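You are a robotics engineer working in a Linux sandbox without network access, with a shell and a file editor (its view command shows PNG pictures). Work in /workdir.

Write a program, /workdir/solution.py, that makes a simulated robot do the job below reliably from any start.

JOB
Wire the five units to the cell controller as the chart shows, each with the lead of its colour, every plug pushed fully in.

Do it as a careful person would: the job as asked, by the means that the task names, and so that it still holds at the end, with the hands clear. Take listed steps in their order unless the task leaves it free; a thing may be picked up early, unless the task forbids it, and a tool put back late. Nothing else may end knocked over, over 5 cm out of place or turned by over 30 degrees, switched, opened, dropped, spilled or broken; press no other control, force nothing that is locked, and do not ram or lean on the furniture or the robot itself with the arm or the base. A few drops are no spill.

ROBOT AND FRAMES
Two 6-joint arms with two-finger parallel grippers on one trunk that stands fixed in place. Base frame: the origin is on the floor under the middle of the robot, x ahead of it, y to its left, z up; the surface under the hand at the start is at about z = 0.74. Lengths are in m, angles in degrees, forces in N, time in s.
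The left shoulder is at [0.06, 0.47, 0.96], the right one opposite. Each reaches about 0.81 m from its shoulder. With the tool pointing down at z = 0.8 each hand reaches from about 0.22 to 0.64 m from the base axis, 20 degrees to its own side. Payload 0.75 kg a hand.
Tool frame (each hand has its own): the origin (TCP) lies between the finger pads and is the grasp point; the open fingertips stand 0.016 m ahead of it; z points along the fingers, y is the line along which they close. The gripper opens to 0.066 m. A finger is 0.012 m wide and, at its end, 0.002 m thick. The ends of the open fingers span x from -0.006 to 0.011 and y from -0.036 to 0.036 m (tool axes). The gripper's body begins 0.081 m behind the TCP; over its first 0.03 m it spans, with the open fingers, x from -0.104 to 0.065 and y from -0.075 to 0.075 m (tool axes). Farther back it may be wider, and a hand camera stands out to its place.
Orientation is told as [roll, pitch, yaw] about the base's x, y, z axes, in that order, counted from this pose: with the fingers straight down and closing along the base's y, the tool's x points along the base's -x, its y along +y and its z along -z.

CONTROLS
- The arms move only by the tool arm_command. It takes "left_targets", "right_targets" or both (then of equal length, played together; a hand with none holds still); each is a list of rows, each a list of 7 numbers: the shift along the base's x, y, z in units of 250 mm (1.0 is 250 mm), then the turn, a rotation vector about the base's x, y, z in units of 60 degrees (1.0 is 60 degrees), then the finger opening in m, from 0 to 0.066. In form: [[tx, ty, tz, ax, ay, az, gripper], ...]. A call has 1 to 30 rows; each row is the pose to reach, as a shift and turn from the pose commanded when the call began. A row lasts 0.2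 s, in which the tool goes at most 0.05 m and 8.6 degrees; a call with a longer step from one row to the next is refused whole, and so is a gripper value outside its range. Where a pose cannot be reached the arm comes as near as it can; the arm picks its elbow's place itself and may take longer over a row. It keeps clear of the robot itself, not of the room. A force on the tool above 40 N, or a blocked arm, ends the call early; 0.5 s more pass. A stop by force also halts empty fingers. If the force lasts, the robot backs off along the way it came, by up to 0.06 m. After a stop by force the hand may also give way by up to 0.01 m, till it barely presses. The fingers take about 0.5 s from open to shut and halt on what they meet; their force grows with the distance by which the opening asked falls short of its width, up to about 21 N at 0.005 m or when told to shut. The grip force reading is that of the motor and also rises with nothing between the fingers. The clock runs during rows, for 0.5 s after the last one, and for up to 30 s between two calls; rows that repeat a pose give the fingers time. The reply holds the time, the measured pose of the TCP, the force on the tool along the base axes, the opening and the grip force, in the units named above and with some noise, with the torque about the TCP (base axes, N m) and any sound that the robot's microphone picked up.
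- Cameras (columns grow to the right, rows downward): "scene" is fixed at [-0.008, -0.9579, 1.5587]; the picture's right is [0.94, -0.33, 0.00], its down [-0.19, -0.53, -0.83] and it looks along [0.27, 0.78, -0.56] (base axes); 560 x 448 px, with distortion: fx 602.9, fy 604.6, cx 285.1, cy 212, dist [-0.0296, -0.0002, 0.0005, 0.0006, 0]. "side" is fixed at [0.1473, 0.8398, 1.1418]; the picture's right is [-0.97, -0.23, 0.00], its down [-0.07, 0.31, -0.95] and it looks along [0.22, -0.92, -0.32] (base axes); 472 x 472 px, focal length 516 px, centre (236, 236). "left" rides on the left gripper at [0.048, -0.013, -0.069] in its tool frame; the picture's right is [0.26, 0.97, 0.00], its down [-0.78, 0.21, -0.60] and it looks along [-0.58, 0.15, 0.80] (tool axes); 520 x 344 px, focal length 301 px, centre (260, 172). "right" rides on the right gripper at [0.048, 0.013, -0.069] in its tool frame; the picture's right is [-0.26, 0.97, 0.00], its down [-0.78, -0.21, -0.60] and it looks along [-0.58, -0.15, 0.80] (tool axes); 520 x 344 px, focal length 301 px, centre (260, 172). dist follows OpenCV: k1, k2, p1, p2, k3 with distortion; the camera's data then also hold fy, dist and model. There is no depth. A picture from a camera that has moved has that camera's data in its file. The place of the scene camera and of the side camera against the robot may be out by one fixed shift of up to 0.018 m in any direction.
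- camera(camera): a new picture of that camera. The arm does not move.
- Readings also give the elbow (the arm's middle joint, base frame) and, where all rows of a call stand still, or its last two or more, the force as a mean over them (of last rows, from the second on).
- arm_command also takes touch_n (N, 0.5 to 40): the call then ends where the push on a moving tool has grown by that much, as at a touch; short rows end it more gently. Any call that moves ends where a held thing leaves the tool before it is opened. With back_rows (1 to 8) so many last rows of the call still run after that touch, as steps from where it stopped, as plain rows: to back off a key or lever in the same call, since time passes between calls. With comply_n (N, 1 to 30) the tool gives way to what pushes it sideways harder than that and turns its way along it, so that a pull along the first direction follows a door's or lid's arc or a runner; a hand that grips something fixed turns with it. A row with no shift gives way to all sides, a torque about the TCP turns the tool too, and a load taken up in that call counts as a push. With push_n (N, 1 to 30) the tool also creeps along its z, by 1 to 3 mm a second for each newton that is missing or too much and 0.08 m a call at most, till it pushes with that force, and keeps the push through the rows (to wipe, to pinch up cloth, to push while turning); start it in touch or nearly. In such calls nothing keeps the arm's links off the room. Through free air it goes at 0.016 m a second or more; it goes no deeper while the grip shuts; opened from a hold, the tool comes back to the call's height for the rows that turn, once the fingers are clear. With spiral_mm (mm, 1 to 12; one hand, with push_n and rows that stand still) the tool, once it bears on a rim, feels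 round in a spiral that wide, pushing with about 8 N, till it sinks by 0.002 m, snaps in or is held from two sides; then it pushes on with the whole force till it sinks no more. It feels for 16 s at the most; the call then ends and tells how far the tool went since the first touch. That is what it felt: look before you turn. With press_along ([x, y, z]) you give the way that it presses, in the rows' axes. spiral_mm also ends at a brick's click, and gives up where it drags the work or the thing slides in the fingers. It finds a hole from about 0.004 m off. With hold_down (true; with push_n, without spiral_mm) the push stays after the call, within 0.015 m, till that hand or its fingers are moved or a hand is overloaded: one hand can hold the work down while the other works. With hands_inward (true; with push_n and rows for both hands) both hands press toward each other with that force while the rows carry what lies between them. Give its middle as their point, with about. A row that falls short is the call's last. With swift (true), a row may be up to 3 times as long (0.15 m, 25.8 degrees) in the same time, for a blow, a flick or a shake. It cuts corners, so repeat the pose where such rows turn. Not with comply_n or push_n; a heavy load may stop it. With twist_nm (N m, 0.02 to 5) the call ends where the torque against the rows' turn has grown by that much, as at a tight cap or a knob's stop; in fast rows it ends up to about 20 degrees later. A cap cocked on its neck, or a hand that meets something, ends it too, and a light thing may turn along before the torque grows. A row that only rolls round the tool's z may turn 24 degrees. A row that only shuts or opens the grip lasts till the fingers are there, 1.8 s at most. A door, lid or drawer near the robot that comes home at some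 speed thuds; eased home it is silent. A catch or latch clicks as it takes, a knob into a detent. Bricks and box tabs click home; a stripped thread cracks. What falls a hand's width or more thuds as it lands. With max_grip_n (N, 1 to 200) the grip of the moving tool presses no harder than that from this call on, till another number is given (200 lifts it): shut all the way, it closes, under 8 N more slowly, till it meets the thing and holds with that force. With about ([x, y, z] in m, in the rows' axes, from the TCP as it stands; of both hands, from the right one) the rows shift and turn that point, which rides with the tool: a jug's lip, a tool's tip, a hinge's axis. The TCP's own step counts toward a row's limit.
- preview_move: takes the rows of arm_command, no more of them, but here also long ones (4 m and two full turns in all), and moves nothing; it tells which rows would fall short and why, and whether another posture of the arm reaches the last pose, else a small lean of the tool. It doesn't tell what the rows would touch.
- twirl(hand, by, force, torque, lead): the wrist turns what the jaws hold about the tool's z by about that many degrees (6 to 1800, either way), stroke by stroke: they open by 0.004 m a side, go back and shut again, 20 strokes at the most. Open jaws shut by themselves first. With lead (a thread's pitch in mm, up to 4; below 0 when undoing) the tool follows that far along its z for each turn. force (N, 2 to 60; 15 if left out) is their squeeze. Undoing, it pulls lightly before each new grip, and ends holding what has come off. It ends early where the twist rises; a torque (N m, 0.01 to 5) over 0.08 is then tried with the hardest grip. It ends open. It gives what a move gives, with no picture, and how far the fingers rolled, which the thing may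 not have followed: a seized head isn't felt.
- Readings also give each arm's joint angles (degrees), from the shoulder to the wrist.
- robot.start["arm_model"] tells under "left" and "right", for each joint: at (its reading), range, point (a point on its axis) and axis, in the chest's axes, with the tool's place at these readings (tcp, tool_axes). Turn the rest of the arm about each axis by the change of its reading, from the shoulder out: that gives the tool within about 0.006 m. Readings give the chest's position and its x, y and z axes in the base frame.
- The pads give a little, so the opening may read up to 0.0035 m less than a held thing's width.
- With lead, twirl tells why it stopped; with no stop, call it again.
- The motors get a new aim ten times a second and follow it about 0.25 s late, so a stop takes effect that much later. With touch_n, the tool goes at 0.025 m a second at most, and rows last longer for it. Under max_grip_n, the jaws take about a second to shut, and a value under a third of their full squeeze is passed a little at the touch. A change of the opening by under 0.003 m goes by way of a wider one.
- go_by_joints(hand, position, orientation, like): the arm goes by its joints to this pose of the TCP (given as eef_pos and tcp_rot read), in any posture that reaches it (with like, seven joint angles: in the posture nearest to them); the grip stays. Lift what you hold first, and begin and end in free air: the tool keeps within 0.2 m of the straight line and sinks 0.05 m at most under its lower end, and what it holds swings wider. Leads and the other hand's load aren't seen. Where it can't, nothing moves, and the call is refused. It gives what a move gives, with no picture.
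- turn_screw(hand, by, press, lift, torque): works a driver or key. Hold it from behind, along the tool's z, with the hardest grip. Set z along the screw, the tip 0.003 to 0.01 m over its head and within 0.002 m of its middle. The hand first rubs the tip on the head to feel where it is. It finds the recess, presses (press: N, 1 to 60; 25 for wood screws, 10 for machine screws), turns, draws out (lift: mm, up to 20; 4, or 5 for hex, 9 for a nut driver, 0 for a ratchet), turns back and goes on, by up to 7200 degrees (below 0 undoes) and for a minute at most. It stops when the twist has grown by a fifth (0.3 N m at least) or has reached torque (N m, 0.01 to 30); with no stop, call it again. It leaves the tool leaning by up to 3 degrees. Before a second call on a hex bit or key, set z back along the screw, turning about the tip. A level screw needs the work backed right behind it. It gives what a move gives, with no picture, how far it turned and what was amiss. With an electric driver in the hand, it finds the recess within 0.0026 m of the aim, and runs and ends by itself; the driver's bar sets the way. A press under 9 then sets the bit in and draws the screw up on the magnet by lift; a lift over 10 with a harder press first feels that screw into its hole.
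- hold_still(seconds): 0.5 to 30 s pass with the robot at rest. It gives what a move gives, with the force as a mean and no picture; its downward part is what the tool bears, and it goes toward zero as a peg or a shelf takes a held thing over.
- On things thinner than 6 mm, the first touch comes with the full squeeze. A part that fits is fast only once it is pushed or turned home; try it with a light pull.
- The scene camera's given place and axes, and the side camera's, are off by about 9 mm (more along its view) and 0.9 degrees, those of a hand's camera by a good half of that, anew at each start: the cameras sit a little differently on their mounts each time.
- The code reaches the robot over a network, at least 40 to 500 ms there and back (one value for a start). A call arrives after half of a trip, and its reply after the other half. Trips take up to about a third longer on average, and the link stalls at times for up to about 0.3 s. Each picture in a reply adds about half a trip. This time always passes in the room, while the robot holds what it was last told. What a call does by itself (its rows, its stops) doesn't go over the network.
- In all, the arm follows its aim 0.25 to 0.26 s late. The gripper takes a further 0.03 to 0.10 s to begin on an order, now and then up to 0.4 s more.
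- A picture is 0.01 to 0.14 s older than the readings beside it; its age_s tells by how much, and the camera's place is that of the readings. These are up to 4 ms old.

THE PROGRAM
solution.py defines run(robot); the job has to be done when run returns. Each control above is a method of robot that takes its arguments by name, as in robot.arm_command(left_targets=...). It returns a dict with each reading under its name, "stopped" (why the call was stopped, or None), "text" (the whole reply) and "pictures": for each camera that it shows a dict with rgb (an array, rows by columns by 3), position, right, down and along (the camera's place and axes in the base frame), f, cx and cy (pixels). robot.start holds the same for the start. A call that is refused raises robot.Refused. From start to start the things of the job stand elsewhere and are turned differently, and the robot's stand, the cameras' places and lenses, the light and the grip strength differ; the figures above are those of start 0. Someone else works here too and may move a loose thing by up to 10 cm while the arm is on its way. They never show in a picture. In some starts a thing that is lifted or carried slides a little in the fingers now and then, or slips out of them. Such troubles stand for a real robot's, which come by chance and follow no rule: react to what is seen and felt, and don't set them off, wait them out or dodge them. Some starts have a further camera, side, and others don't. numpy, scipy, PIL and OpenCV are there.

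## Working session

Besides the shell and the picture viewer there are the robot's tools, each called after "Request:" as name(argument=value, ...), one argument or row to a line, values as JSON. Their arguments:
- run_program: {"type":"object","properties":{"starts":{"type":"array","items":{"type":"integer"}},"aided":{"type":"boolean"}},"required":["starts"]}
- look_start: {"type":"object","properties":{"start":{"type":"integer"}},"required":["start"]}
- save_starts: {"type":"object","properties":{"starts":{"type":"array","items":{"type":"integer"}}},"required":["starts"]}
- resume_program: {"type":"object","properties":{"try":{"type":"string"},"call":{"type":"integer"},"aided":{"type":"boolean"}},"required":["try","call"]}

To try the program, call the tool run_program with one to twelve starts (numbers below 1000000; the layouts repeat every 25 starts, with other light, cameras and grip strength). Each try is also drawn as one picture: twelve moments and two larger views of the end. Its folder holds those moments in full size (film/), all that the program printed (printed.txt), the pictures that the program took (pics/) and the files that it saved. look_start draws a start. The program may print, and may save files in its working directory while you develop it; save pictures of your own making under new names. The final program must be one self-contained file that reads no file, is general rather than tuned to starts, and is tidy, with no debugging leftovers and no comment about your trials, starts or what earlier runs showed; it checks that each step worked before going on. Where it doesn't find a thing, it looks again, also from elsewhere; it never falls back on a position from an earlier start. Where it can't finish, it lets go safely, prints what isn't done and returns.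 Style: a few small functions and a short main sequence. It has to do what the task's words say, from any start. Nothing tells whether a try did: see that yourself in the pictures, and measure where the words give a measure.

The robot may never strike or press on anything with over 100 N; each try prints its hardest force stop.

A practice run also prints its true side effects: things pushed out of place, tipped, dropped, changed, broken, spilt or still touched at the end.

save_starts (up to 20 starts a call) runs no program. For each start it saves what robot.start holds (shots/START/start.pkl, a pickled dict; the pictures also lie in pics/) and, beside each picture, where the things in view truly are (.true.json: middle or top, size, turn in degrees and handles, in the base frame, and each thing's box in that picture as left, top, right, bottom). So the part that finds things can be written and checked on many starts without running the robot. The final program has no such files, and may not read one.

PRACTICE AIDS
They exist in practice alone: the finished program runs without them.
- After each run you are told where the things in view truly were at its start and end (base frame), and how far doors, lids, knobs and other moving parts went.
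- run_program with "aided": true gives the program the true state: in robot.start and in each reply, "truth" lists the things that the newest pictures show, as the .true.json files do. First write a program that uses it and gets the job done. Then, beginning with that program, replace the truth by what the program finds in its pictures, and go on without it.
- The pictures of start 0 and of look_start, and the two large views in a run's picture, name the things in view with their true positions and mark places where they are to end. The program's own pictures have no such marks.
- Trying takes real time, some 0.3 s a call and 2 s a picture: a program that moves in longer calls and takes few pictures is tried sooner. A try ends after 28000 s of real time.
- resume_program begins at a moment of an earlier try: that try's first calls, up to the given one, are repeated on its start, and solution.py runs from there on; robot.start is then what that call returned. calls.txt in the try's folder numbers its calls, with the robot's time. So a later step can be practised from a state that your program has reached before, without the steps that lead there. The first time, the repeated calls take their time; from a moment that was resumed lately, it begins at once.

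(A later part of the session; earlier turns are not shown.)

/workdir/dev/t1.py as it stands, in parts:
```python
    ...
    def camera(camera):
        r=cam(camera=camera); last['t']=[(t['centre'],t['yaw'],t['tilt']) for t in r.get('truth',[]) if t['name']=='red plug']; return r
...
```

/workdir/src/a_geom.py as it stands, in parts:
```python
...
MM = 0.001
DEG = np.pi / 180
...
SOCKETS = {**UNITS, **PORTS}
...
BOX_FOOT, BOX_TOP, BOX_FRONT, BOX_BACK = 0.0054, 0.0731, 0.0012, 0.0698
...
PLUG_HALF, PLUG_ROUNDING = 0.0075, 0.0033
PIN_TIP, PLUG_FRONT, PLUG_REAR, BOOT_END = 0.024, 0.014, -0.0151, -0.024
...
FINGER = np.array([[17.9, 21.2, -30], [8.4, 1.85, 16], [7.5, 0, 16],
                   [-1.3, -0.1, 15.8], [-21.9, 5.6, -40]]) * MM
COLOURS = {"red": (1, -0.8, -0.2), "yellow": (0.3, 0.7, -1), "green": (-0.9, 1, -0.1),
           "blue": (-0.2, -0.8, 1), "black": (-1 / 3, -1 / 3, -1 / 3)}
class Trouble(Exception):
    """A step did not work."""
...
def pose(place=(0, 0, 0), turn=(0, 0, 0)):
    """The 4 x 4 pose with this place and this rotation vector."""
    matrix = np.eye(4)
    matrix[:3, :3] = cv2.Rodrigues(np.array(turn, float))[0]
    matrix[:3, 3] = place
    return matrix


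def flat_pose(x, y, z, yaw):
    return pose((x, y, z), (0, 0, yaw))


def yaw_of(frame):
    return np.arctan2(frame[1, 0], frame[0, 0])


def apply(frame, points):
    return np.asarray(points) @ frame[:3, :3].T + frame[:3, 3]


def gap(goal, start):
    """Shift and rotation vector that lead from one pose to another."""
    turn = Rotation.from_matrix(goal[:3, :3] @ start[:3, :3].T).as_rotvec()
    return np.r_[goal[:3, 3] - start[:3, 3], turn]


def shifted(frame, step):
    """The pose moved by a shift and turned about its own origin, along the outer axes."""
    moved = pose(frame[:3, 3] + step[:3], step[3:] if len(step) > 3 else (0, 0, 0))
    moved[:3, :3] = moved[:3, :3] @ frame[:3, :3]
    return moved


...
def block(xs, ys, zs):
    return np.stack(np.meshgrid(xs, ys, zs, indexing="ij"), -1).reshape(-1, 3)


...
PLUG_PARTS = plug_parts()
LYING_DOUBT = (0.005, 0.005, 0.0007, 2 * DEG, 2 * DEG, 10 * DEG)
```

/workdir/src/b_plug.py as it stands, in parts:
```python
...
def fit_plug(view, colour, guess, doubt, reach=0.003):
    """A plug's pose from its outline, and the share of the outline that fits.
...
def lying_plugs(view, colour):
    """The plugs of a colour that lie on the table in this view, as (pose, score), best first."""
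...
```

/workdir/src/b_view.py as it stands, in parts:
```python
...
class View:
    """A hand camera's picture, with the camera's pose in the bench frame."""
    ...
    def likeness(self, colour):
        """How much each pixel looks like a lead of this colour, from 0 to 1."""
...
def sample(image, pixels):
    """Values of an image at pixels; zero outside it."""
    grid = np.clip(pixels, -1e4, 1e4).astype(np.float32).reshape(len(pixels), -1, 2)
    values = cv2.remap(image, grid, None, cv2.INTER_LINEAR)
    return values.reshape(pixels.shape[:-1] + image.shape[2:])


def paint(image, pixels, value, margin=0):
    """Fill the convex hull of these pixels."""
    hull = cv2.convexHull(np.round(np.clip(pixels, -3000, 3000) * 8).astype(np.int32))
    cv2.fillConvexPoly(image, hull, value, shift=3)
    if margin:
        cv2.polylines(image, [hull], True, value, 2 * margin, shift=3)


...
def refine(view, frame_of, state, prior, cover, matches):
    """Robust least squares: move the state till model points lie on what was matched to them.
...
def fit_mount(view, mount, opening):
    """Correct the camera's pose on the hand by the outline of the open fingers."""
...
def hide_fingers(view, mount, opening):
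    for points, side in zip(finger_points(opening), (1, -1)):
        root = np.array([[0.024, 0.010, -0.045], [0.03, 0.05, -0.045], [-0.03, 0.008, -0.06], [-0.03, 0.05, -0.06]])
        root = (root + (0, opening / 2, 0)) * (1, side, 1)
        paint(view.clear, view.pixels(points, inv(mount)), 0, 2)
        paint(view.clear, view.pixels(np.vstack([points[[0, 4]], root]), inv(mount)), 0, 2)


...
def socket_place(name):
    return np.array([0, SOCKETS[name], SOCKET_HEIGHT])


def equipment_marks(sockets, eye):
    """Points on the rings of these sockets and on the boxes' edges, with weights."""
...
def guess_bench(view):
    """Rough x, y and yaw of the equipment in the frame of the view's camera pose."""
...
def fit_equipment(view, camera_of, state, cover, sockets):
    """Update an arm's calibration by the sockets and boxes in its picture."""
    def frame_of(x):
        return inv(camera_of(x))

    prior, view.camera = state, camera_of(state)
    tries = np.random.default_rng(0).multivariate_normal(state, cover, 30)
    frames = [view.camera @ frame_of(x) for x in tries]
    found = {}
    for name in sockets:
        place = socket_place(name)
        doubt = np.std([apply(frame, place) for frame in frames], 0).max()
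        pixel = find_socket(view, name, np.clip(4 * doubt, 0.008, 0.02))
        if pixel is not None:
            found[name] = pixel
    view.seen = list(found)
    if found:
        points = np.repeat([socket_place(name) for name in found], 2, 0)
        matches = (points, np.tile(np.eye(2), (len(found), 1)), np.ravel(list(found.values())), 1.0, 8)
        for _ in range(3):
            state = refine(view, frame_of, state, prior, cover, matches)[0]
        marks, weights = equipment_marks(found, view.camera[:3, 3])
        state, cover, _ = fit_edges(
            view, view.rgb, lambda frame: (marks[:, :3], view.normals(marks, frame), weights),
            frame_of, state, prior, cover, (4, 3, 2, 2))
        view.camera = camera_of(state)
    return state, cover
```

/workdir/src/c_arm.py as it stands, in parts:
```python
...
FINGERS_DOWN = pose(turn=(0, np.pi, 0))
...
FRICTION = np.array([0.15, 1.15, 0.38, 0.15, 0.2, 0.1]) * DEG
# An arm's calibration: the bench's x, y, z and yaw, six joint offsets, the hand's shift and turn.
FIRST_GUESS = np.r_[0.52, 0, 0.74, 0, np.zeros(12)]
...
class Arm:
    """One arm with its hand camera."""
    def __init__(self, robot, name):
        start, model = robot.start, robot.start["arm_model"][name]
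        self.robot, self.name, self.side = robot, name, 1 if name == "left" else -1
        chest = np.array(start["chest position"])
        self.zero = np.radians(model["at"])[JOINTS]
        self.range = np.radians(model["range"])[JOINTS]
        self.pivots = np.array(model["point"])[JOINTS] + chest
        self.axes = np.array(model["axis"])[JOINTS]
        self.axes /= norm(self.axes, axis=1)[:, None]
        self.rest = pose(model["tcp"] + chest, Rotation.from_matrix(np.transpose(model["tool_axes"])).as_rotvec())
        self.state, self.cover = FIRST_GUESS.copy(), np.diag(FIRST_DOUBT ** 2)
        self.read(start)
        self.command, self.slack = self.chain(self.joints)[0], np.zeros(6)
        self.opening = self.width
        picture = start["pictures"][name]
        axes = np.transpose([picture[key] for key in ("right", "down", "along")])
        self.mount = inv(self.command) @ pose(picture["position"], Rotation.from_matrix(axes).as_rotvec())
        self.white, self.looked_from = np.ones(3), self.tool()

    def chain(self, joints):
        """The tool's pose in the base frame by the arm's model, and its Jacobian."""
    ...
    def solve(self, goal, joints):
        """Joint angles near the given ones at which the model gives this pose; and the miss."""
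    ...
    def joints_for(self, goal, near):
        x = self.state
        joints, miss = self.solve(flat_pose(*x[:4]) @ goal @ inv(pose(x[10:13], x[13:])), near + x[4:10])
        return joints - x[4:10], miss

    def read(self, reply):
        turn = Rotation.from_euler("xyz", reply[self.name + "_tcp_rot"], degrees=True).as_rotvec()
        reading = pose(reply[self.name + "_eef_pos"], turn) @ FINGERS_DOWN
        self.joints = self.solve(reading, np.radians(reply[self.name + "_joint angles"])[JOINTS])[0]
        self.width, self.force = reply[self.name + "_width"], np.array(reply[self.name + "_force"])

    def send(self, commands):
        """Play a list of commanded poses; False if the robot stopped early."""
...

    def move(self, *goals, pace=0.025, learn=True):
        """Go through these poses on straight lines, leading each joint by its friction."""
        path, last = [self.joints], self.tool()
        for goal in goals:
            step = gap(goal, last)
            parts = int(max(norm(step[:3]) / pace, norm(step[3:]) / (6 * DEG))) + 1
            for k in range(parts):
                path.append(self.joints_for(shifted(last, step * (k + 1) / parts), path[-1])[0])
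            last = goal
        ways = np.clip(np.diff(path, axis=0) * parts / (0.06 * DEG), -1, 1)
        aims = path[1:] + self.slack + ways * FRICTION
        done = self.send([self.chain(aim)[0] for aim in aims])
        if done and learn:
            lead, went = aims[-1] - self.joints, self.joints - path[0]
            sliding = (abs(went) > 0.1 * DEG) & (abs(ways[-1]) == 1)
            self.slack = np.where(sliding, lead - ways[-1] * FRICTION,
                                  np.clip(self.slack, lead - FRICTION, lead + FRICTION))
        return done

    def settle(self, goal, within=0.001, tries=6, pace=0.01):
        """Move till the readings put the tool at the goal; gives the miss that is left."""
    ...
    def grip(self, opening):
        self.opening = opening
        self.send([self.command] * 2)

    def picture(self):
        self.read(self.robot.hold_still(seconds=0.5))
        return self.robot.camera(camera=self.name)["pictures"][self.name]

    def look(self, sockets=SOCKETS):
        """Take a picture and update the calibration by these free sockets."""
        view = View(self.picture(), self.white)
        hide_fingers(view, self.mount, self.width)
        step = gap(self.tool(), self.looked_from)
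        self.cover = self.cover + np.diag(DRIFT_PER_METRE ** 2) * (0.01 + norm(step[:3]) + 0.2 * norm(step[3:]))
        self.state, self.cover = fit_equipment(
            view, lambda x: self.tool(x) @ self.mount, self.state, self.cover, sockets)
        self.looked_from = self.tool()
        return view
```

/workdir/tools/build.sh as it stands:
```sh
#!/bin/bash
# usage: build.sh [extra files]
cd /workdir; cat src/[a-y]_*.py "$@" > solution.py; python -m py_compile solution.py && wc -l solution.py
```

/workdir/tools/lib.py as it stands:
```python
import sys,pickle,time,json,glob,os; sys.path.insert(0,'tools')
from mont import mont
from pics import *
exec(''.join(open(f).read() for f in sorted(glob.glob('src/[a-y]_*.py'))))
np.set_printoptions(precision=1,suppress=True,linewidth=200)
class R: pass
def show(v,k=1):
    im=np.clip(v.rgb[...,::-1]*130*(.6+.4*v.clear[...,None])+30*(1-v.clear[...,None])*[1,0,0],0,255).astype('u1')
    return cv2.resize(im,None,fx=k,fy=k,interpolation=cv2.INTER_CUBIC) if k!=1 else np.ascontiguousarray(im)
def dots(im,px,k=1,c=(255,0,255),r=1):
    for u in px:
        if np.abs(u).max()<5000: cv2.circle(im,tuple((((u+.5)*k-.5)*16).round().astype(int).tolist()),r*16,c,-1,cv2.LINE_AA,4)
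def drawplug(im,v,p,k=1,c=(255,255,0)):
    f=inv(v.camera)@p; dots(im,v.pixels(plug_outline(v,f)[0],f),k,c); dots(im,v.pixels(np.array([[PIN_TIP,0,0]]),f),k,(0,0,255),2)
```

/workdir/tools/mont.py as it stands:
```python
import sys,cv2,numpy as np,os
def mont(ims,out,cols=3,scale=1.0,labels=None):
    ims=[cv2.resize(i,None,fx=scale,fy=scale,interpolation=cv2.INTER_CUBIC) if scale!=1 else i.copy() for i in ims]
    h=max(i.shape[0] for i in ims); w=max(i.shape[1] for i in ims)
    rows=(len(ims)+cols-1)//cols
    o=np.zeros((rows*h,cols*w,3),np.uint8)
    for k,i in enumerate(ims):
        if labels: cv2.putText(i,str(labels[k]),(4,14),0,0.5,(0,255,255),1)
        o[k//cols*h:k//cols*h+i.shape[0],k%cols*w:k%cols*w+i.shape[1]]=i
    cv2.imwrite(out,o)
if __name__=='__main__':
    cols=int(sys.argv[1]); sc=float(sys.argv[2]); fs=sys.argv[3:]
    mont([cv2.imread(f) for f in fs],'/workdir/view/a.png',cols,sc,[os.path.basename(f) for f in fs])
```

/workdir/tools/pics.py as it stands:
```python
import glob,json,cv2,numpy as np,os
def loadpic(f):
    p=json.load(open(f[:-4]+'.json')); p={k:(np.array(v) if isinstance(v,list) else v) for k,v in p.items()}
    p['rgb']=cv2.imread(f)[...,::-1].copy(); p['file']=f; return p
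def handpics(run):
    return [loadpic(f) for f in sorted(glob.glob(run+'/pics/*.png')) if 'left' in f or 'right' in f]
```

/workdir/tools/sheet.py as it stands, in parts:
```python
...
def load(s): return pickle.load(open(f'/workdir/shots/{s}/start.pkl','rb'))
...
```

```bash
cd /workdir && cat > tools/k2.py <<'EOF'
exec(open('tools/lib.py').read())
np.set_printoptions(precision=2)
log=pickle.load(open('runs/006_start0/log.pkl','rb')); r=R(); r.start=pickle.load(open('shots/0/start.pkl','rb')); a=Arm(r,'left'); a.state[:2]=.495,.03
q=a.joints_for(log[12][2],a.joints)[0]; print(q/DEG); J=a.chain(q)[1]
for e,F in (([-4.6,-.4,-.3,.3,.4,0],[-18.2,11.5,9.9]),([-6.9,-1,-2.3,.3,.9,.2],[-24.3,15.6,9.2]),([-8.3,.4,-4.8,.3,1.2,.6],[-27.6,19.3,10.1]),([-10.6,0,-5.5,.4,1.6,.6],[-30.9,19.8,10.1])):
    dq=np.linalg.solve(J,np.array(e)*np.r_[[MM]*3,[DEG]*3]); t=J[:3].T@(np.array(F)-[-9.5,10,4]); print(dq/DEG,t,t/dq)
print(J[:3].T@[-9.5,10,4], J[:3].T@[1,0,0])
EOF
python tools/k2.py
```

```text
[ 45.87  36.37  96.78 -44.08  33.36  80.45]
[ 0.43 -0.25  0.4   0.43  0.43 -0.09] [ 2.12 -1.81  1.    0.45  0.48  0.  ] [281.68 419.43 143.    60.85  64.5   -0.07]
[ 0.59 -0.09  0.36  1.15  0.6  -0.35] [ 2.35 -0.22  3.91  0.99  1.48  0.  ] [228.41 148.78 618.95  49.09 141.37  -0.07]
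[0.57 0.06 0.59 1.26 0.57 0.02] [1.87 0.16 5.52 1.18 2.29 0.  ] [187.04 169.28 534.49  53.76 228.74   1.95]
[ 0.74  0.02  0.67  1.89  0.78 -0.41] [2.7  0.62 6.52 1.48 2.49 0.  ] [ 210.   1951.55  561.4    44.79  182.96   -0.1 ]
[-1.13  0.3   4.05  0.49  2.2   0.  ] [-0.31 -0.12 -0.26 -0.09 -0.03  0.  ]
```

```bash
cd /workdir && python - <<'EOF'
s=open('src/c_arm.py').read()
s=s.replace('''# An arm's calibration''','''STIFFNESS = np.array([200, 130, 400, 50, 130, 10])
# An arm's calibration''')
s=s.replace('''    def read(self, reply):''','''    def strain(self, goal):
        """How awkward a pose is for the arm: stretched, or with a straight wrist. Infinite if out of reach."""
        joints, miss = self.joints_for(goal, np.radians([45 * self.side, 30, 80, 0, 60, 45 * self.side]))
        elbow, roll, wrist = np.degrees(joints[2:5])
        if miss > 0.001 or elbow < 38 or wrist < 12:
            return np.inf
        return (max(65 - elbow, 0) / 15) ** 2 + (max(30 - wrist, 0) / 10) ** 2 + (roll / 90) ** 4

    def read(self, reply):''')
s=s.replace('''    def move(self, *goals, pace=0.025, learn=True):
        """Go through these poses on straight lines, leading each joint by its friction."""''','''    def move(self, *goals, pace=0.025, push=None):
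        """Go through these poses on straight lines, leading each joint by its friction.

        In contact, push is the force toward the equipment that the joints are also led by.
        """''')
s=s.replace('''        done = self.send([self.chain(aim)[0] for aim in aims])
        if done and learn:''','''        if push:
            aims += push * self.chain(path[-1])[1][0] / STIFFNESS
        done = self.send([self.chain(aim)[0] for aim in aims])
        if done and push is None:''')
s=s.replace('''    def look(self, sockets=SOCKETS):
        """Take a picture and update the calibration by these free sockets."""
        view = View(self.picture(), self.white)
        hide_fingers(view, self.mount, self.width)
''','''    def look(self, sockets=SOCKETS):
        """Take a picture and update the calibration by these free sockets."""
        view = View(self.picture(), self.white)
        hide_fingers(view, self.mount, self.width)
        if self.held is not None:
            for part in PLUG_PARTS:
                paint(view.clear, view.pixels(part, inv(self.mount) @ self.held), 0, 3)
''')
s=s.replace("self.white, self.looked_from = np.ones(3), self.tool()","self.white, self.looked_from, self.held = np.ones(3), self.tool(), None")
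s+='''
    def calibrate(self, picture):
        """Find the white of the table, the camera's mounting and, roughly, the equipment."""
        self.white = np.median(picture["rgb"][:70, 150:370].reshape(-1, 3), 0)
        view = View(picture, self.white)
        self.mount, fit = fit_mount(view, self.mount, self.width)
        hide_fingers(view, self.mount, self.width)
        view.camera = self.tool() @ self.mount
        self.state[[0, 1, 3]] += guess_bench(view)
        self.looked_from = self.tool()
'''
open('src/c_arm.py','w').write(s)
s=open('src/b_view.py').read()
s=s.replace('''    found = {}
    for name in sockets:''','''    found, sure = {}, []
    for name in sockets:''')
s=s.replace('''            found[name] = pixel
    view.seen = list(found)
    if found:
        points = np.repeat([socket_place(name) for name in found], 2, 0)
        matches = (points, np.tile(np.eye(2), (len(found), 1)), np.ravel(list(found.values())), 1.0, 8)
        for _ in range(3):
            state = refine(view, frame_of, state, prior, cover, matches)[0]
        marks, weights = equipment_marks(found, view.camera[:3, 3])''','''            found[name] = pixel
        elif doubt < 0.0012:
            sure.append(name)
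    view.seen = list(found)
    if found:
        points = np.repeat([socket_place(name) for name in found], 2, 0)
        matches = (points, np.tile(np.eye(2), (len(found), 1)), np.ravel(list(found.values())), 1.0, 8)
        for _ in range(3):
            state = refine(view, frame_of, state, prior, cover, matches)[0]
    if found or sure:
        marks, weights = equipment_marks(view.seen + sure, view.camera[:3, 3])''')
open('src/b_view.py','w').write(s)
EOF
cat > src/d_plan.py <<'EOF'


# ---------------------------------------------------------------- planning

OPEN, WIDE = 0.028, 0.066
PITCHES = np.array([10, 17, 24, 30, 36]) * DEG
ROLLS = np.array([0, 10, -10, 20, -20, 30, -30]) * DEG


def grasp(pitch):
    """The tool's pose in a lying plug's frame, leaning back from the pin by pitch."""
    tool = pose(turn=(0, -pitch, 0)) @ FINGERS_DOWN
    tips = apply(tool, FINGER[[1, 3]])
    return shifted(tool, np.array([0.003 - tips[:, 0].mean(), 0, 0.0018 - PLUG_HALF - tips[:, 2].min()]))


def seat(socket, roll=0.0, depth=PIN_TIP - PLUG_FRONT):
    """The pose of a plug whose pin is so deep in a socket."""
    return pose(socket_place(socket) + (depth - PIN_TIP, 0, 0), (roll, 0, 0))


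def clearance(tool, opening, filled):
    """The least distance of the fingers from the equipment and from the plugs in these sockets."""
    points = []
    for z in np.linspace(0.016, -0.08, 13):
        back = 0.016 - z
        xs, ys = (-0.0013 - 0.37 * back, 0.0084 + 0.21 * back), opening / 2 + np.array([0, 0.002 + 0.42 * back])
        points.append(block(xs, np.r_[ys, ys.mean(), -ys, -ys.mean()], [z]))
    points = apply(tool, np.vstack(points))
    boxes = [((0, -0.39, 0), (0.3, 0.37, BOX_TOP)), ((0.012, -0.39, 0), (0.3, 0.37, 0.11))]
    boxes += [(socket_place(name) - (0.042, 0.008, 0.008), socket_place(name) + 0.008) for name in filled]
    return min(np.maximum(low - points, points - high).max(1).min() for low, high in boxes)


def pick_cost(arm, plug, pitch, filled):
    tool = plug @ grasp(pitch)
    room = clearance(tool, OPEN, filled)
    return np.inf if room < 0 else arm.strain(tool) + (max(0.008 - room, 0) / 0.004) ** 2


def best_roll(arm, socket, pitch):
    """The easiest roll about the pin for plugging in, as (cost, roll)."""
    return min((arm.strain(seat(socket, roll) @ grasp(pitch)) + (roll / (25 * DEG)) ** 2, roll) for roll in ROLLS)
EOF
cat > src/e_job.py <<'EOF'


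# ---------------------------------------------------------------- the job

class Cell:
    """The two arms, what the chart asks for and what is plugged in so far."""

    def __init__(self, robot):
        self.arms = [Arm(robot, name) for name in ("left", "right")]
        self.wiring, self.filled, self.ways = {}, [], {}

    def look(self, arm):
        return arm.look([name for name in SOCKETS if name not in self.filled])

    def ways_into(self, socket):
        """Each arm and grasp that can plug this socket, as (cost, arm, pitch, roll)."""
        if socket not in self.ways:
            ways = [(*best_roll(arm, socket, pitch), arm, pitch) for arm in self.arms for pitch in PITCHES]
            self.ways[socket] = [(cost + ((pitch - 25 * DEG) / (15 * DEG)) ** 2, arm, pitch, roll)
                                 for cost, roll, arm, pitch in ways if cost < np.inf]
        return self.ways[socket]

    def best_way(self, plug, socket):
        """The easiest way to bring a lying plug straight into a socket."""
        ways = [(cost + pick_cost(arm, plug, pitch, self.filled), arm, pitch, roll)
                for cost, arm, pitch, roll in self.ways_into(socket)]
        return min(ways, key=lambda way: way[0])


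def travel(arm, goal, height=0.09):
    """Go to a pose by way of the free room in front of the equipment."""
    ends = [arm.tool(), goal.copy()]
    for end in ends:
        end[0, 3], end[2, 3] = min(end[0, 3], -0.075), max(end[2, 3], height)
    near = shifted(goal, 0.006 * gap(ends[1], goal)[:3] / max(norm(gap(ends[1], goal)[:3]), 0.006))
    if not arm.move(*ends, near, goal, pace=0.035):
        raise Trouble("the arm was stopped on its way")


def look_out(cell, arm, x=-0.09, y=0.2):
    """From high up on its own side, look at this place on the table."""
    eye = apply(inv(flat_pose(*arm.state[:4])), (0.33, 0.27 * arm.side, 1.06))
    sight = np.array([x, y * arm.side, 0]) - eye - (-0.05, 0, 0.07)
    roll, pitch = np.arctan2(sight[1], -sight[2]), np.arctan2(sight[0], norm(sight[1:])) - 22 * DEG
    goal = pose(eye, (roll, 0, 0)) @ pose(turn=(0, -pitch, 0)) @ FINGERS_DOWN
    step = gap(goal, arm.tool())
    if norm(step[:3]) > 0.02 or norm(step[3:]) > 3 * DEG:
        arm.opening = WIDE
        travel(arm, goal)
    return cell.look(arm)


def survey(cell, colours):
    """The lying plugs of these colours, and the points on the table where leads of each colour lie."""
    plugs, leads = {colour: [] for colour in colours}, {colour: [] for colour in COLOURS}
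    wanted = [colour for socket, colour in cell.wiring.items() if socket not in cell.filled]
    for place in ((-0.09, 0.2), (-0.09, 0.04), (-0.09, 0.36), (-0.26, 0.08), (-0.26, 0.34)):
        for arm in cell.arms:
            view = look_out(cell, arm, *place)
            for colour in COLOURS:
                leads[colour].append(lead_points(view, colour))
            for colour in colours:
                plugs[colour] += lying_plugs(view, colour)
        for colour in colours:
            ranked, plugs[colour] = sorted(plugs[colour], key=lambda item: -item[1]), []
            for plug, score in ranked:
                if all(norm(gap(plug, other)[:3]) > 0.025 for other, _ in plugs[colour]):
                    plugs[colour].append((plug, score))
        if all(sum(score > 0.55 for _, score in plugs[colour]) >= wanted.count(colour) for colour in colours):
            break
    for arm in cell.arms:
        if place != (-0.09, 0.2):
            look_out(cell, arm)
    return ({colour: [plug for plug, _ in plugs[colour][:wanted.count(colour)]] for colour in colours},
            {colour: np.vstack(points) for colour, points in leads.items()})


def levelled(plug):
    return flat_pose(*plug[:3, 3], yaw_of(plug))


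def see_held(view, arm, colour):
    """Measure how the plug sits in the fingers."""
    if not 0.011 < arm.width < 0.0165:
        raise Trouble("the plug is not in the fingers")
    view.clear[:] = 1
    plug, fit = fit_plug(view, colour, arm.tool() @ arm.held, HELD_DOUBT, 0.002)
    arm.held = inv(arm.tool()) @ plug
    return plug


def pick(cell, arm, colour, plug, pitch):
    """Take a lying plug between the fingers."""
    arm.opening = OPEN
    for attempt in range(3):
        hover = levelled(plug) @ grasp(pitch) @ pose((0.015, 0, -0.05))
        travel(arm, hover) if attempt == 0 else arm.move(hover)
        found = [other for other, _ in lying_plugs(cell.look(arm), colour) if norm(gap(other, plug)[:3]) < 0.04]
        if not found:
            raise Trouble("the plug is not where it was")
        plug, last = found[0], plug
        if norm(gap(plug, last)[:3]) < 0.02 and norm(gap(plug, last)[3:]) < 15 * DEG:
            break
    for lift in (0.014, 0.004, 0.0, 0.0, 0.0):
        goal = levelled(plug) @ grasp(pitch)
        arm.move(shifted(goal, (0, 0, lift + 0.004)), shifted(goal, (0, 0, lift)), pace=0.008) if lift else arm.move(goal, pace=0.004)
        if lift == 0.004:
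            continue
        plug, fit = fit_plug(cell.look(arm), colour, levelled(plug), LYING_DOUBT)
        if fit < 0.4:
            raise Trouble("the plug is not where it was")
        miss = abs(gap(inv(levelled(plug)) @ arm.tool(), grasp(pitch))[:3])
        if (miss < (0.002, 0.002, 0.0012)).all():
            break
    arm.held = inv(arm.tool()) @ plug
    arm.grip(0.0)
    arm.move(shifted(arm.tool(), (-0.01, 0, 0.012)), pace=0.008)
    see_held(cell.look(arm), arm, colour)


def let_go(arm, opening=0.024):
    arm.move(arm.tool(), push=0)
    arm.grip(opening)
    arm.held = None
    arm.move(arm.tool() @ pose((0.008, 0, -0.03)), pace=0.01)


def set_down(cell, arm, spot):
    """Lay the held plug on the table."""
    travel(arm, shifted(spot, (0, 0, 0.02)) @ inv(arm.held))
    arm.move(shifted(spot, (0, 0, 0.005)) @ inv(arm.held), pace=0.006)
    arm.settle(shifted(spot, (0, 0, 0.001)) @ inv(arm.held), 0.0015, 3)
    let_go(arm)


def plug_in(cell, arm, colour, socket, roll):
    """Bring the held plug before the socket, line it up by sight and push it home."""
    def hand(depth, drop=0.0):
        return seat(socket, roll, depth) @ pose((0, 0, -drop)) @ inv(arm.held)

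    travel(arm, hand(-0.05))
    see_held(cell.look(arm), arm, colour)
    arm.move(hand(-0.018, 0.003), pace=0.008)
    see_held(cell.look(arm), arm, colour)
    for _ in range(5):
        arm.settle(hand(-0.003), 0.0005, 3, 0.005)
        tip = apply(see_held(cell.look(arm), arm, colour), (PIN_TIP, 0, 0)) - socket_place(socket)
        if norm(tip[1:]) < 0.0007:
            break
    for depth, push in ((0.002, 0), (0.005, 3), (0.008, 6), (0.01, 9), (0.011, 12), (0.011, 16), (0.011, 20)):
        arm.move(hand(depth), pace=0.002, push=push)
        see_held(cell.look(arm), arm, colour)
    let_go(arm)
    cell.filled.append(socket)
    fit_plug(cell.look(arm), colour, seat(socket, roll), SEATED_DOUBT)


def relay_spot(cell, arm, pitch, socket, others):
    """A free place that this arm reaches and from which the plug can be brought into the socket."""
    spots = []
    for x, y, yaw in block(np.arange(-0.22, -0.08, 0.02), np.arange(-0.2, 0.21, 0.02), np.radians([-25, 0, 25])):
        spot = flat_pose(x, y, PLUG_HALF, yaw)
        local = abs(apply(inv(spot), others)[:, :2]) - (0.028, 0.016)
        crowd = (max(0.015 - local.max(1).min(initial=1), 0) / 0.008) ** 2
        middle = apply(flat_pose(*arm.state[:4]) @ spot, (-0.08, 0, 0))[1]
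        spots.append((crowd + (middle / 0.04) ** 2 + (yaw / (40 * DEG)) ** 2 + ((x + 0.15) / 0.1) ** 2, spot))
    spots = sorted(spots, key=lambda item: item[0])[:12]
    return min(spots, key=lambda item: item[0] + pick_cost(arm, item[1], pitch, cell.filled) + cell.best_way(item[1], socket)[0])[1]


def next_plug(cell, plugs):
    """The colour, plug and socket to do next."""
    jobs = []
    for colour, lying in plugs.items():
        sockets = sorted((name for name in cell.wiring if cell.wiring[name] == colour and name not in cell.filled), key=SOCKETS.get)
        others = np.array([plug[:2, 3] for other in plugs if other != colour for plug in plugs[other]]).reshape(-1, 2)
        blocked = sum(((abs(others[:, 1] - SOCKETS[name]) < 0.055) & (others[:, 0] > -0.07)).sum() for name in sockets)
        for plug, socket in zip(sorted(lying, key=lambda plug: plug[1, 3]), sockets):
            way = abs(plug[1, 3] - SOCKETS[socket])
            jobs.append((blocked + 3 * way + 10 * len(sockets), colour, plug, socket))
    return min(jobs, key=lambda job: job[0])[1:]


def wire_one(cell):
    colours = {colour for socket, colour in cell.wiring.items() if socket not in cell.filled}
    plugs, leads = survey(cell, colours)
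    colour, plug, socket = next_plug(cell, plugs)
    cost, arm, pitch, roll = cell.best_way(plug, socket)
    if cost < 8:
        pick(cell, arm, colour, plug, pitch)
        plug_in(cell, arm, colour, socket, roll)
    else:
        arm, pitch = min(((arm, pitch) for arm in cell.arms for pitch in PITCHES),
                         key=lambda way: pick_cost(way[0], plug, way[1], cell.filled) + abs(way[1] - 25 * DEG))
        spot = relay_spot(cell, arm, pitch, socket, np.vstack([leads[other] for other in leads if other != colour]))
        pick(cell, arm, colour, plug, pitch)
        set_down(cell, arm, spot)


def run(robot):
    cell = Cell(robot)
    for arm in cell.arms:
        arm.calibrate(robot.start["pictures"][arm.name])
        cell.look(arm)
    cell.wiring = read_chart(cell)
    for _ in range(STEPS):
        if len(cell.filled) == len(cell.wiring):
            break
        try:
            wire_one(cell)
        except Trouble as trouble:
            print(trouble)
            for arm in cell.arms:
                if arm.opening < WIDE:
                    let_go(arm, OPEN)
    for arm in cell.arms:
        look_out(cell, arm)
EOF
cat >> src/a_geom.py <<'EOF'
HELD_DOUBT = (0.0015, 0.0007, 0.0015, 1.5 * DEG, 3 * DEG, 1.5 * DEG)
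SEATED_DOUBT = (0.005, 0.0005, 0.0005, 10 * DEG, 2 * DEG, 2 * DEG)
EOF
cat >> src/b_plug.py <<'EOF'


def lead_points(view, colour):
    """Points on the table, in front of the equipment, that have a lead's colour."""
    points = block(np.arange(-0.35, -0.01, 0.003), np.arange(-0.45, 0.45, 0.003), [0.003])
    pixels = view.pixels(points).reshape(-1, 300, 2)
    return points[sample(view.likeness(colour) * view.clear, pixels).ravel() > 0.4]
EOF
cat > dev/log.py <<'EOF'


# ---- development logging (not part of the final program)
import pickle, time, traceback
np.set_printoptions(precision=1, suppress=True, linewidth=200)
U = np.r_[[1000] * 3, [1 / DEG] * 3]
LOG = {'views': [], 'moves': []}
LAST = {'t': []}
def six(T): return gap(T, np.eye(4)) * U
def wrap(owner, name, after=None, before=None):
    get = (lambda: owner[name]) if isinstance(owner, dict) else (lambda: getattr(owner, name))
    f = get()
    def g(*a, **k):
        b = before(*a, **k) if before else None
        r = f(*a, **k)
        if after: after(r, b, *a, **k)
        return r
    owner.__setitem__(name, g) if isinstance(owner, dict) else setattr(owner, name, g)
G = globals()
def _look(v, b, arm, *a):
    v.n = len(LOG['views'])
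    LOG['views'].append(dict(n=v.n, arm=arm.name, call=LAST.get('call'), white=arm.white, camera=v.camera, mount=arm.mount, width=arm.width, held=arm.held,
                             focal=v.focal, centre=v.centre, seen=v.seen, plugs=[], state=arm.state, joints=arm.joints, truth=LAST['t']))
    print(' look', v.n, arm.name[0], 'call', LAST.get('call'), 'seen', len(v.seen), 'corr', gap(arm.tool(), arm.tool(b)) * U, 'w %.1f' % (arm.width * 1000))
wrap(Arm, 'look', _look, lambda arm, *a: arm.state.copy())
def _fit(r, b, view, colour, guess, doubt, *a):
    LOG['views'][view.n]['plugs'].append((colour, r[0], r[1]))
    if doubt is not LYING_DOUBT or norm(view.camera[:3, 3] - r[0][:3, 3]) < .16:
        t = sorted((t for t in LAST['t'] if t['name'] == colour + ' plug'), key=lambda t: norm(np.array(t['centre'][:2]) - LAST['bench'][:2] - r[0][:2, 3]))
        print('   fit', colour, six(r[0]), 'tip', apply(r[0], (PIN_TIP, 0, 0)) * 1000, '%.2f' % r[1], 'd', six(inv(guess) @ r[0]), *([t[0]['centre'], t[0]['yaw'], t[0]['tilt']] if t else []))
wrap(G, 'fit_plug', _fit)
def _move(r, b, arm, *goals, **k):
    print('     move', arm.name[0], r or 'STOPPED', k.get('push', ''), gap(arm.tool(), goals[-1]) * U, 'q', arm.joints[2:5] / DEG, 'F', arm.force)
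    LOG['moves'].append(dict(arm=arm.name, q0=b[0], slack0=b[1], q=arm.joints, cmd=arm.solve(arm.command, arm.joints)[0], goal=arm.joints_for(goals[-1], arm.joints)[0], k=k, ok=r, F=arm.force, T=LAST['T'], n=len(goals)))
wrap(Arm, 'move', _move, lambda arm, *a, **k: (arm.joints, arm.slack))
def _read(r, b, arm, reply):
    LAST['T'] = reply[arm.name + '_ft_torque']; LAST['bench'] = arm.state[:2]; LAST['time'] = reply['t']
    if reply.get('stopped'): print('STOP', reply['stopped'])
wrap(Arm, 'read', _read)
def _say(name):
    def b(*a, **k):
        print('==', name, 't=%.0f' % LAST['time'], 'call', LAST.get('call'), *[x.name if isinstance(x, Arm) else six(x) if isinstance(x, np.ndarray) and x.shape == (4, 4) else round(x / DEG) if isinstance(x, float) else x for x in a if not isinstance(x, Cell)])
    wrap(G, name, None, b)
for _n in ('pick', 'plug_in', 'set_down', 'survey'): _say(_n)
_run = run
def run(robot):
    LAST['call'] = 0
    class Spy:
        start = robot.start; Refused = robot.Refused
        def __getattr__(self, name):
            def f(**k):
                r = getattr(robot, name)(**k); LAST['call'] += 1
                if name == 'camera': LAST['t'] = r.get('truth') or []
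                return r
            return f
    t0 = time.time()
    try: _run(Spy())
    finally:
        pickle.dump(LOG, open('log.pkl', 'wb')); print('\n' * 1500 + 'real s', round(time.time() - t0), 'cpu', round(time.process_time()))
EOF
cat > dev/fix.py <<'EOF'


STEPS = 4
def read_chart(cell):
    return {"SUPPLY": "red", "24 V": "red", "STOP": "yellow", "IN 2": "yellow", "DOOR": "blue", "IN 1": "blue", "LAMP": "green", "OUT 3": "green", "HORN": "black", "OUT 1": "black"}
EOF
tools/build.sh dev/fix.py dev/log.py
```

```text
938 solution.py
```

Request:
run_program(
  starts=[0],
  aided=true,
)

```text
start 0: the program ran to its end; ended at 136 s after 78 calls; force stops 0; side effects: none; picture: runs/007_start0/film.png
truly, at the start (base frame, m): blue lead middle [0.335, 0.336, 0.743]; blue plug middle [0.468, 0.364, 0.747], turned -93.0 degrees; blue plug middle [0.464, 0.294, 0.747], turned -93.0 degrees; red lead middle [0.285, 0.129, 0.743]; red plug middle [0.397, 0.206, 0.747], turned -70.0 degrees; red plug middle [0.421, 0.14, 0.747], turned -70.0 degrees; black lead middle [0.319, 0.011, 0.743]; black plug middle [0.446, 0.06, 0.747], turned -83.0 degrees; black plug middle [0.454, -0.009, 0.747], turned -88.0 degrees; yellow lead middle [0.334, -0.071, 0.743]; yellow plug middle [0.47, -0.067, 0.747], turned -102.0 degrees; yellow plug middle [0.454, -0.135, 0.747], turned -103.0 degrees; green lead middle [0.319, -0.281, 0.743]; green plug middle [0.441, -0.22, 0.747], turned -79.0 degrees; green plug middle [0.455, -0.289, 0.747], turned -79.0 degrees; wiring chart middle [0.722, -0.021, 0.873], turned -94.0 degrees
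truly, at the end (base frame, m): blue lead middle [0.335, 0.336, 0.743]; blue plug middle [0.468, 0.364, 0.747], turned -93.0 degrees; blue plug middle [0.464, 0.294, 0.747], turned -93.0 degrees; red lead middle [0.285, 0.129, 0.743]; red plug middle [0.397, 0.206, 0.747], turned -70.0 degrees; red plug middle [0.421, 0.14, 0.747], turned -70.0 degrees; black lead middle [0.319, 0.011, 0.743]; black plug middle [0.446, 0.06, 0.747], turned -83.0 degrees; black plug middle [0.454, -0.009, 0.747], turned -88.0 degrees; yellow lead middle [0.334, -0.071, 0.743]; yellow plug middle [0.47, -0.067, 0.747], turned -102.0 degrees; yellow plug middle [0.454, -0.135, 0.747], turned -103.0 degrees; green lead middle [0.319, -0.281, 0.743]; green plug middle [0.441, -0.22, 0.747], turned -79.0 degrees; green plug middle [0.455, -0.289, 0.747], turned -79.0 degrees
.1] F [-5.   2.2 -8.4]
 look 19 l call 65 seen 4 corr [-0.  -0.1  0.2  0.   0.1  0. ] w 66.0
 look 20 r call 67 seen 3 corr [-0.2 -0.1 -0.  -0.  -0.   0. ] w 65.8
== pick t=117 call 67 left red [-74.7 110.    7.4  -0.6  -0.   20.4] 24
     move l True  [-0.7  0.3 -2.6  0.4 -0.4 -0.1] q [ 94.8 -35.8  49.5] F [-0.6  3.5  4.2]
 look 21 l call 70 seen 1 corr [ 0.5  0.2  0.  -0.2  0.1 -0. ] w 28.0
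   fit red [-96.9 176.5   7.7  -0.4   0.2  20. ] tip [-74.4 184.7   7.5] 0.86 d [ 2.1 -0.3  0.2 -0.3  0.3 -2.5] [0.397, 0.206, 0.747] -70.0 90
the plug is not where it was
     move l True 0 [-0.3 -0.5 -0.1  0.1  0.  -0.2] q [ 94.8 -35.9  49.5] F [-3.1  6.4 -1.7]
     move l True  [ 0.6 -3.4  1.6 -0.3 -0.2 -0.2] q [ 94.9 -34.4  52.8] F [  8.6 -12.2  -6.1]
     move l True  [ 0.2 -1.7  3.7 -0.8  0.2 -0.4] q [94.8  4.4 90.3] F [-5.6  2.8 -7.1]
 look 22 l call 76 seen 4 corr [ 0.2 -0.1  0.4  0.   0.  -0.1] w 65.9
 look 23 r call 78 seen 3 corr [-0.1  0.   0.   0.  -0.   0. ] w 65.8




























































































































































































































































































































































































































































































































































































































































































































































































































































































































































































































































































































































































































































































































































































































































































































































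real s 176 cpu 37
```

```bash
cd /workdir && python - <<'EOF'
s=open('dev/log.py').read()
s=s.replace("""print('\\n' * 1500 + 'real s', round(time.time() - t0), 'cpu', round(time.process_time()))""","""OUT.close(); say('real s', round(time.time() - t0), 'cpu', round(time.process_time()))""")
s=s.replace("LOG = {'views'","""say = print
OUT = open('log.txt', 'w')
def print(*a):
    say(*a, file=OUT, flush=True)
    if not str(a[0]).startswith((' ', '==')): say('[%s]' % LAST.get('call'), *a)
LOG = {'views'""")
open('dev/log.py','w').write(s)
EOF
cat > tools/sl.py <<'EOF'
# usage: sl.py run  n1 n2 a-b ... [-c] (crop) 
exec(open('tools/lib.py').read())
def loadlog(run):
    log=pickle.load(open(run+'/log.pkl','rb')); log['run']=run; return log
def view_of(log,n):
    e=log['views'][n]; fs=sorted(glob.glob(f"{log['run']}/pics/*_{e['arm']}.png")); f=[f for f in fs if int(os.path.basename(f).split('_')[0])-log.get('off',0)==e['call']]
    v=View(dict(rgb=cv2.imread(f[0])[...,::-1],f=e['focal'],cx=e['centre'][0]+.5,cy=e['centre'][1]+.5),e['white']); v.camera=e['camera']; v.seen=e['seen']; v.n=n
    hide_fingers(v,e['mount'],e['width']); return v,e
if __name__=='__main__':
    run=glob.glob('runs/'+sys.argv[1]+'*')[0] if not os.path.isdir('runs/'+sys.argv[1]) else 'runs/'+sys.argv[1]
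    log=loadlog(run); ns=[]; crop='-c' in sys.argv; raw='-r' in sys.argv
    for a in sys.argv[2:]:
        if a[0]!='-': p=a.split('-'); ns+=list(range(int(p[0]),min(int(p[-1])+1,len(log['views']))))
    ims=[]
    for n in ns:
        v,e=view_of(log,n); k=2 if crop else 1
        v.clear[:]=1; im=show(v,k)
        if not raw:
            m=equipment_marks(list(SOCKETS),v.camera[:3,3])[0][:,:3]; dots(im,v.pixels(m[::2]),k)
            for c,p,f in e['plugs']: drawplug(im,v,p,k)
        ims.append(im[:480,360:680] if crop else im)
    mont(ims,'view/a.png',min(len(ims),6 if crop else 3),1,ns)
EOF
ls runs/007_start0/pics | head -12; grep -v '^$' runs/007_start0/printed.txt | head -30; python tools/sl.py 007 2-7
```

```text
000_left.json
000_left.png
000_right.json
000_right.png
000_scene.json
000_scene.png
000_side.json
000_side.png
002_left.json
002_left.png
005_right.json
005_right.png
 look 0 l call 2 seen 5 corr [16.1 17.2 -0.7 -2.6  1.7  0.4] w 66.0
 look 1 r call 4 seen 5 corr [-9.8 15.7 -0.3 -1.8 -1.7 -1.3] w 65.8
== survey t=8 call 4 {'yellow', 'red', 'black', 'blue', 'green'}
     move l True  [ 0.2 -1.3 -1.2 -0.1  0.2  0.1] q [95.7  4.  89.5] F [ 7.5 -5.7  3.4]
 look 2 l call 7 seen 4 corr [ 2.1  0.2  1.8 -0.3  0.3  0. ] w 66.0
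     move r True  [ 2.6  0.8  2.4  0.1  0.4 -0.6] q [97.8 17.2 86. ] F [8.3 5.8 2.7]
 look 3 r call 10 seen 3 corr [ 4.9 -0.5  0.5 -0.2  0.3  0.1] w 65.8
     move l True  [-0.6  0.4  2.6 -0.5  0.1  0.2] q [104.6  24.8  82. ] F [ 5.4 -2.7  6.3]
 look 4 l call 13 seen 5 corr [ 0.   0.6  0.6 -0.2 -0.1  0.1] w 66.0
     move r True  [-0.7 -0.9  1.1  0.3  0.3 -0.4] q [107.2  37.6  81.6] F [3.4 0.2 1.9]
 look 5 r call 16 seen 2 corr [ 0.5  0.6  0.4 -0.1  0.2  0.1] w 65.8
     move l True  [-0.1  2.8 -2.1  0.3  0.2 -0.2] q [96.   3.5 89.7] F [-1.4  1.8 -4.1]
 look 6 l call 19 seen 4 corr [ 0.2 -0.  -0.   0.   0.  -0.1] w 66.0
     move r True  [-2.2 -1.6 -2.4  0.2  0.4  0.2] q [99.9 18.  85.4] F [-4.8 -3.5 -6.7]
 look 7 r call 22 seen 3 corr [ 0.3  0.2  0.4  0.   0.  -0. ] w 65.8
== pick t=39 call 22 left red [-74.9 110.    7.4  -0.7   0.1  18.7] 24
     move l True  [-4.1  4.3 -5.7  0.8 -0.1 -0.5] q [ 97.1 -36.3  47.7] F [-1.   2.2  4.9]
 look 8 l call 25 seen 1 corr [ 0.1  0.7 -0.2 -0.   0.   0. ] w 27.9
   fit red [-97.6 176.5   7.7  -0.3   0.4  20.3] tip [-75.1 184.8   7.6] 0.78 d [ 0.2 -0.6  0.2 -0.2  0.4 -2.2] [0.397, 0.206, 0.747] -70.0 90
the plug is not where it was
     move l True 0 [-1.9 -0.7 -0.   0.2  0.1 -0.1] q [ 97.1 -36.3  48. ] F [-3.7  7.  -3.2]
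     move l True  [-1.6 -3.8  2.2 -0.3 -0.1 -0.2] q [ 97.5 -34.6  51.5] F [  8.1 -12.5  -6.1]
== survey t=49 call 28 {'yellow', 'red', 'black', 'blue', 'green'}
     move l True  [ 1.8 -0.1  2.3 -1.1  0.3 -0.4] q [95.   4.7 90. ] F [-3.2  1.  -5.3]
 look 9 l call 31 seen 4 corr [ 0.2 -0.1  0.4  0.  -0.  -0. ] w 66.0
 look 10 r call 33 seen 3 corr [ 0.1  0.2  0.2  0.   0.1 -0. ] w 65.8
     move l True  [ 1.3 -1.4  6.5 -0.3 -0.2  0.1] q [103.4  24.4  82.7] F [ 7.4 -4.1  7.9]
 look 11 l call 36 seen 3 corr [-0.  -0.2  0.4 -0.   0.   0. ] w 66.0
     move r True  [ 0.1 -0.6  1.1 -0.3 -0.  -0.2] q [106.9  36.9  81.4] F [2.2 1.4 2.1]
 look 12 r call 39 seen 2 corr [ 0.3  0.   0.3  0.   0.1 -0. ] w 65.8Traceback (most recent call last):
  File "/workdir/tools/sl.py", line 16, in <module>
    v,e=view_of(log,n); k=2 if crop else 1
        ~~~~~~~^^^^^^^
  File "/workdir/tools/sl.py", line 7, in view_of
    v=View(dict(rgb=cv2.imread(f[0])[...,::-1],f=e['focal'],cx=e['centre'][0]+.5,cy=e['centre'][1]+.5),e['white']); v.camera=e['camera']; v.seen=e['seen']; v.n=n
                               ~^^^
IndexError: list index out of range
```

View /workdir/view/a.png

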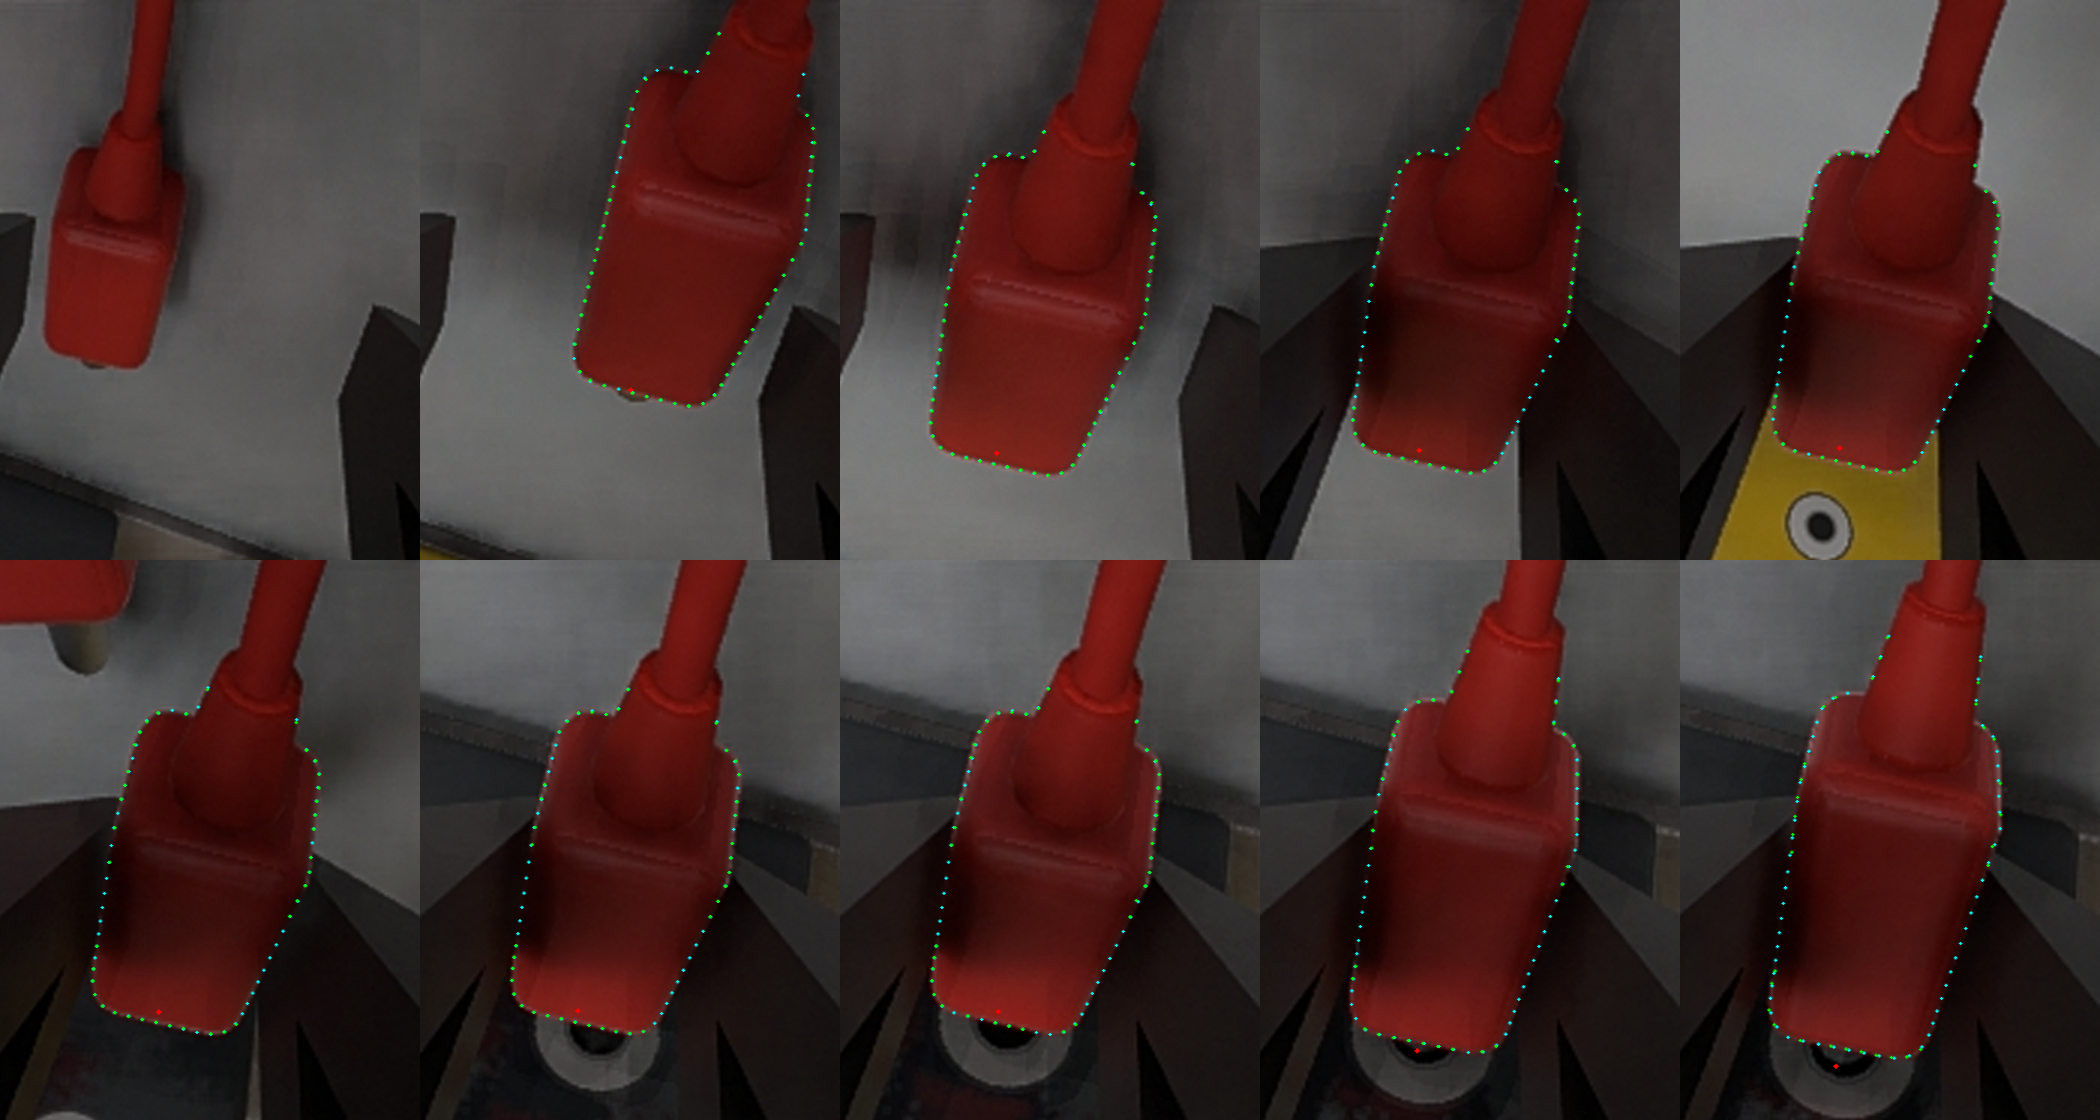

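```bash
cd /workdir && python - <<'EOF'
s=open('tools/sl.py').read()
s=s.replace("""fs=sorted(glob.glob(f"{log['run']}/pics/*_{e['arm']}.png")); f=[f for f in fs if int(os.path.basename(f).split('_')[0])-log.get('off',0)==e['call']]""",
"""fs=sorted(glob.glob(f"{log['run']}/pics/*_{e['arm']}.png"),key=lambda f:int(os.path.basename(f).split('_')[0])); f=[fs[-1-sum(x['arm']==e['arm'] for x in log['views'][n+1:])]]""")
open('tools/sl.py','w').write(s)
EOF
python tools/sl.py 007 2-5 8
```

```text
(no output)
```

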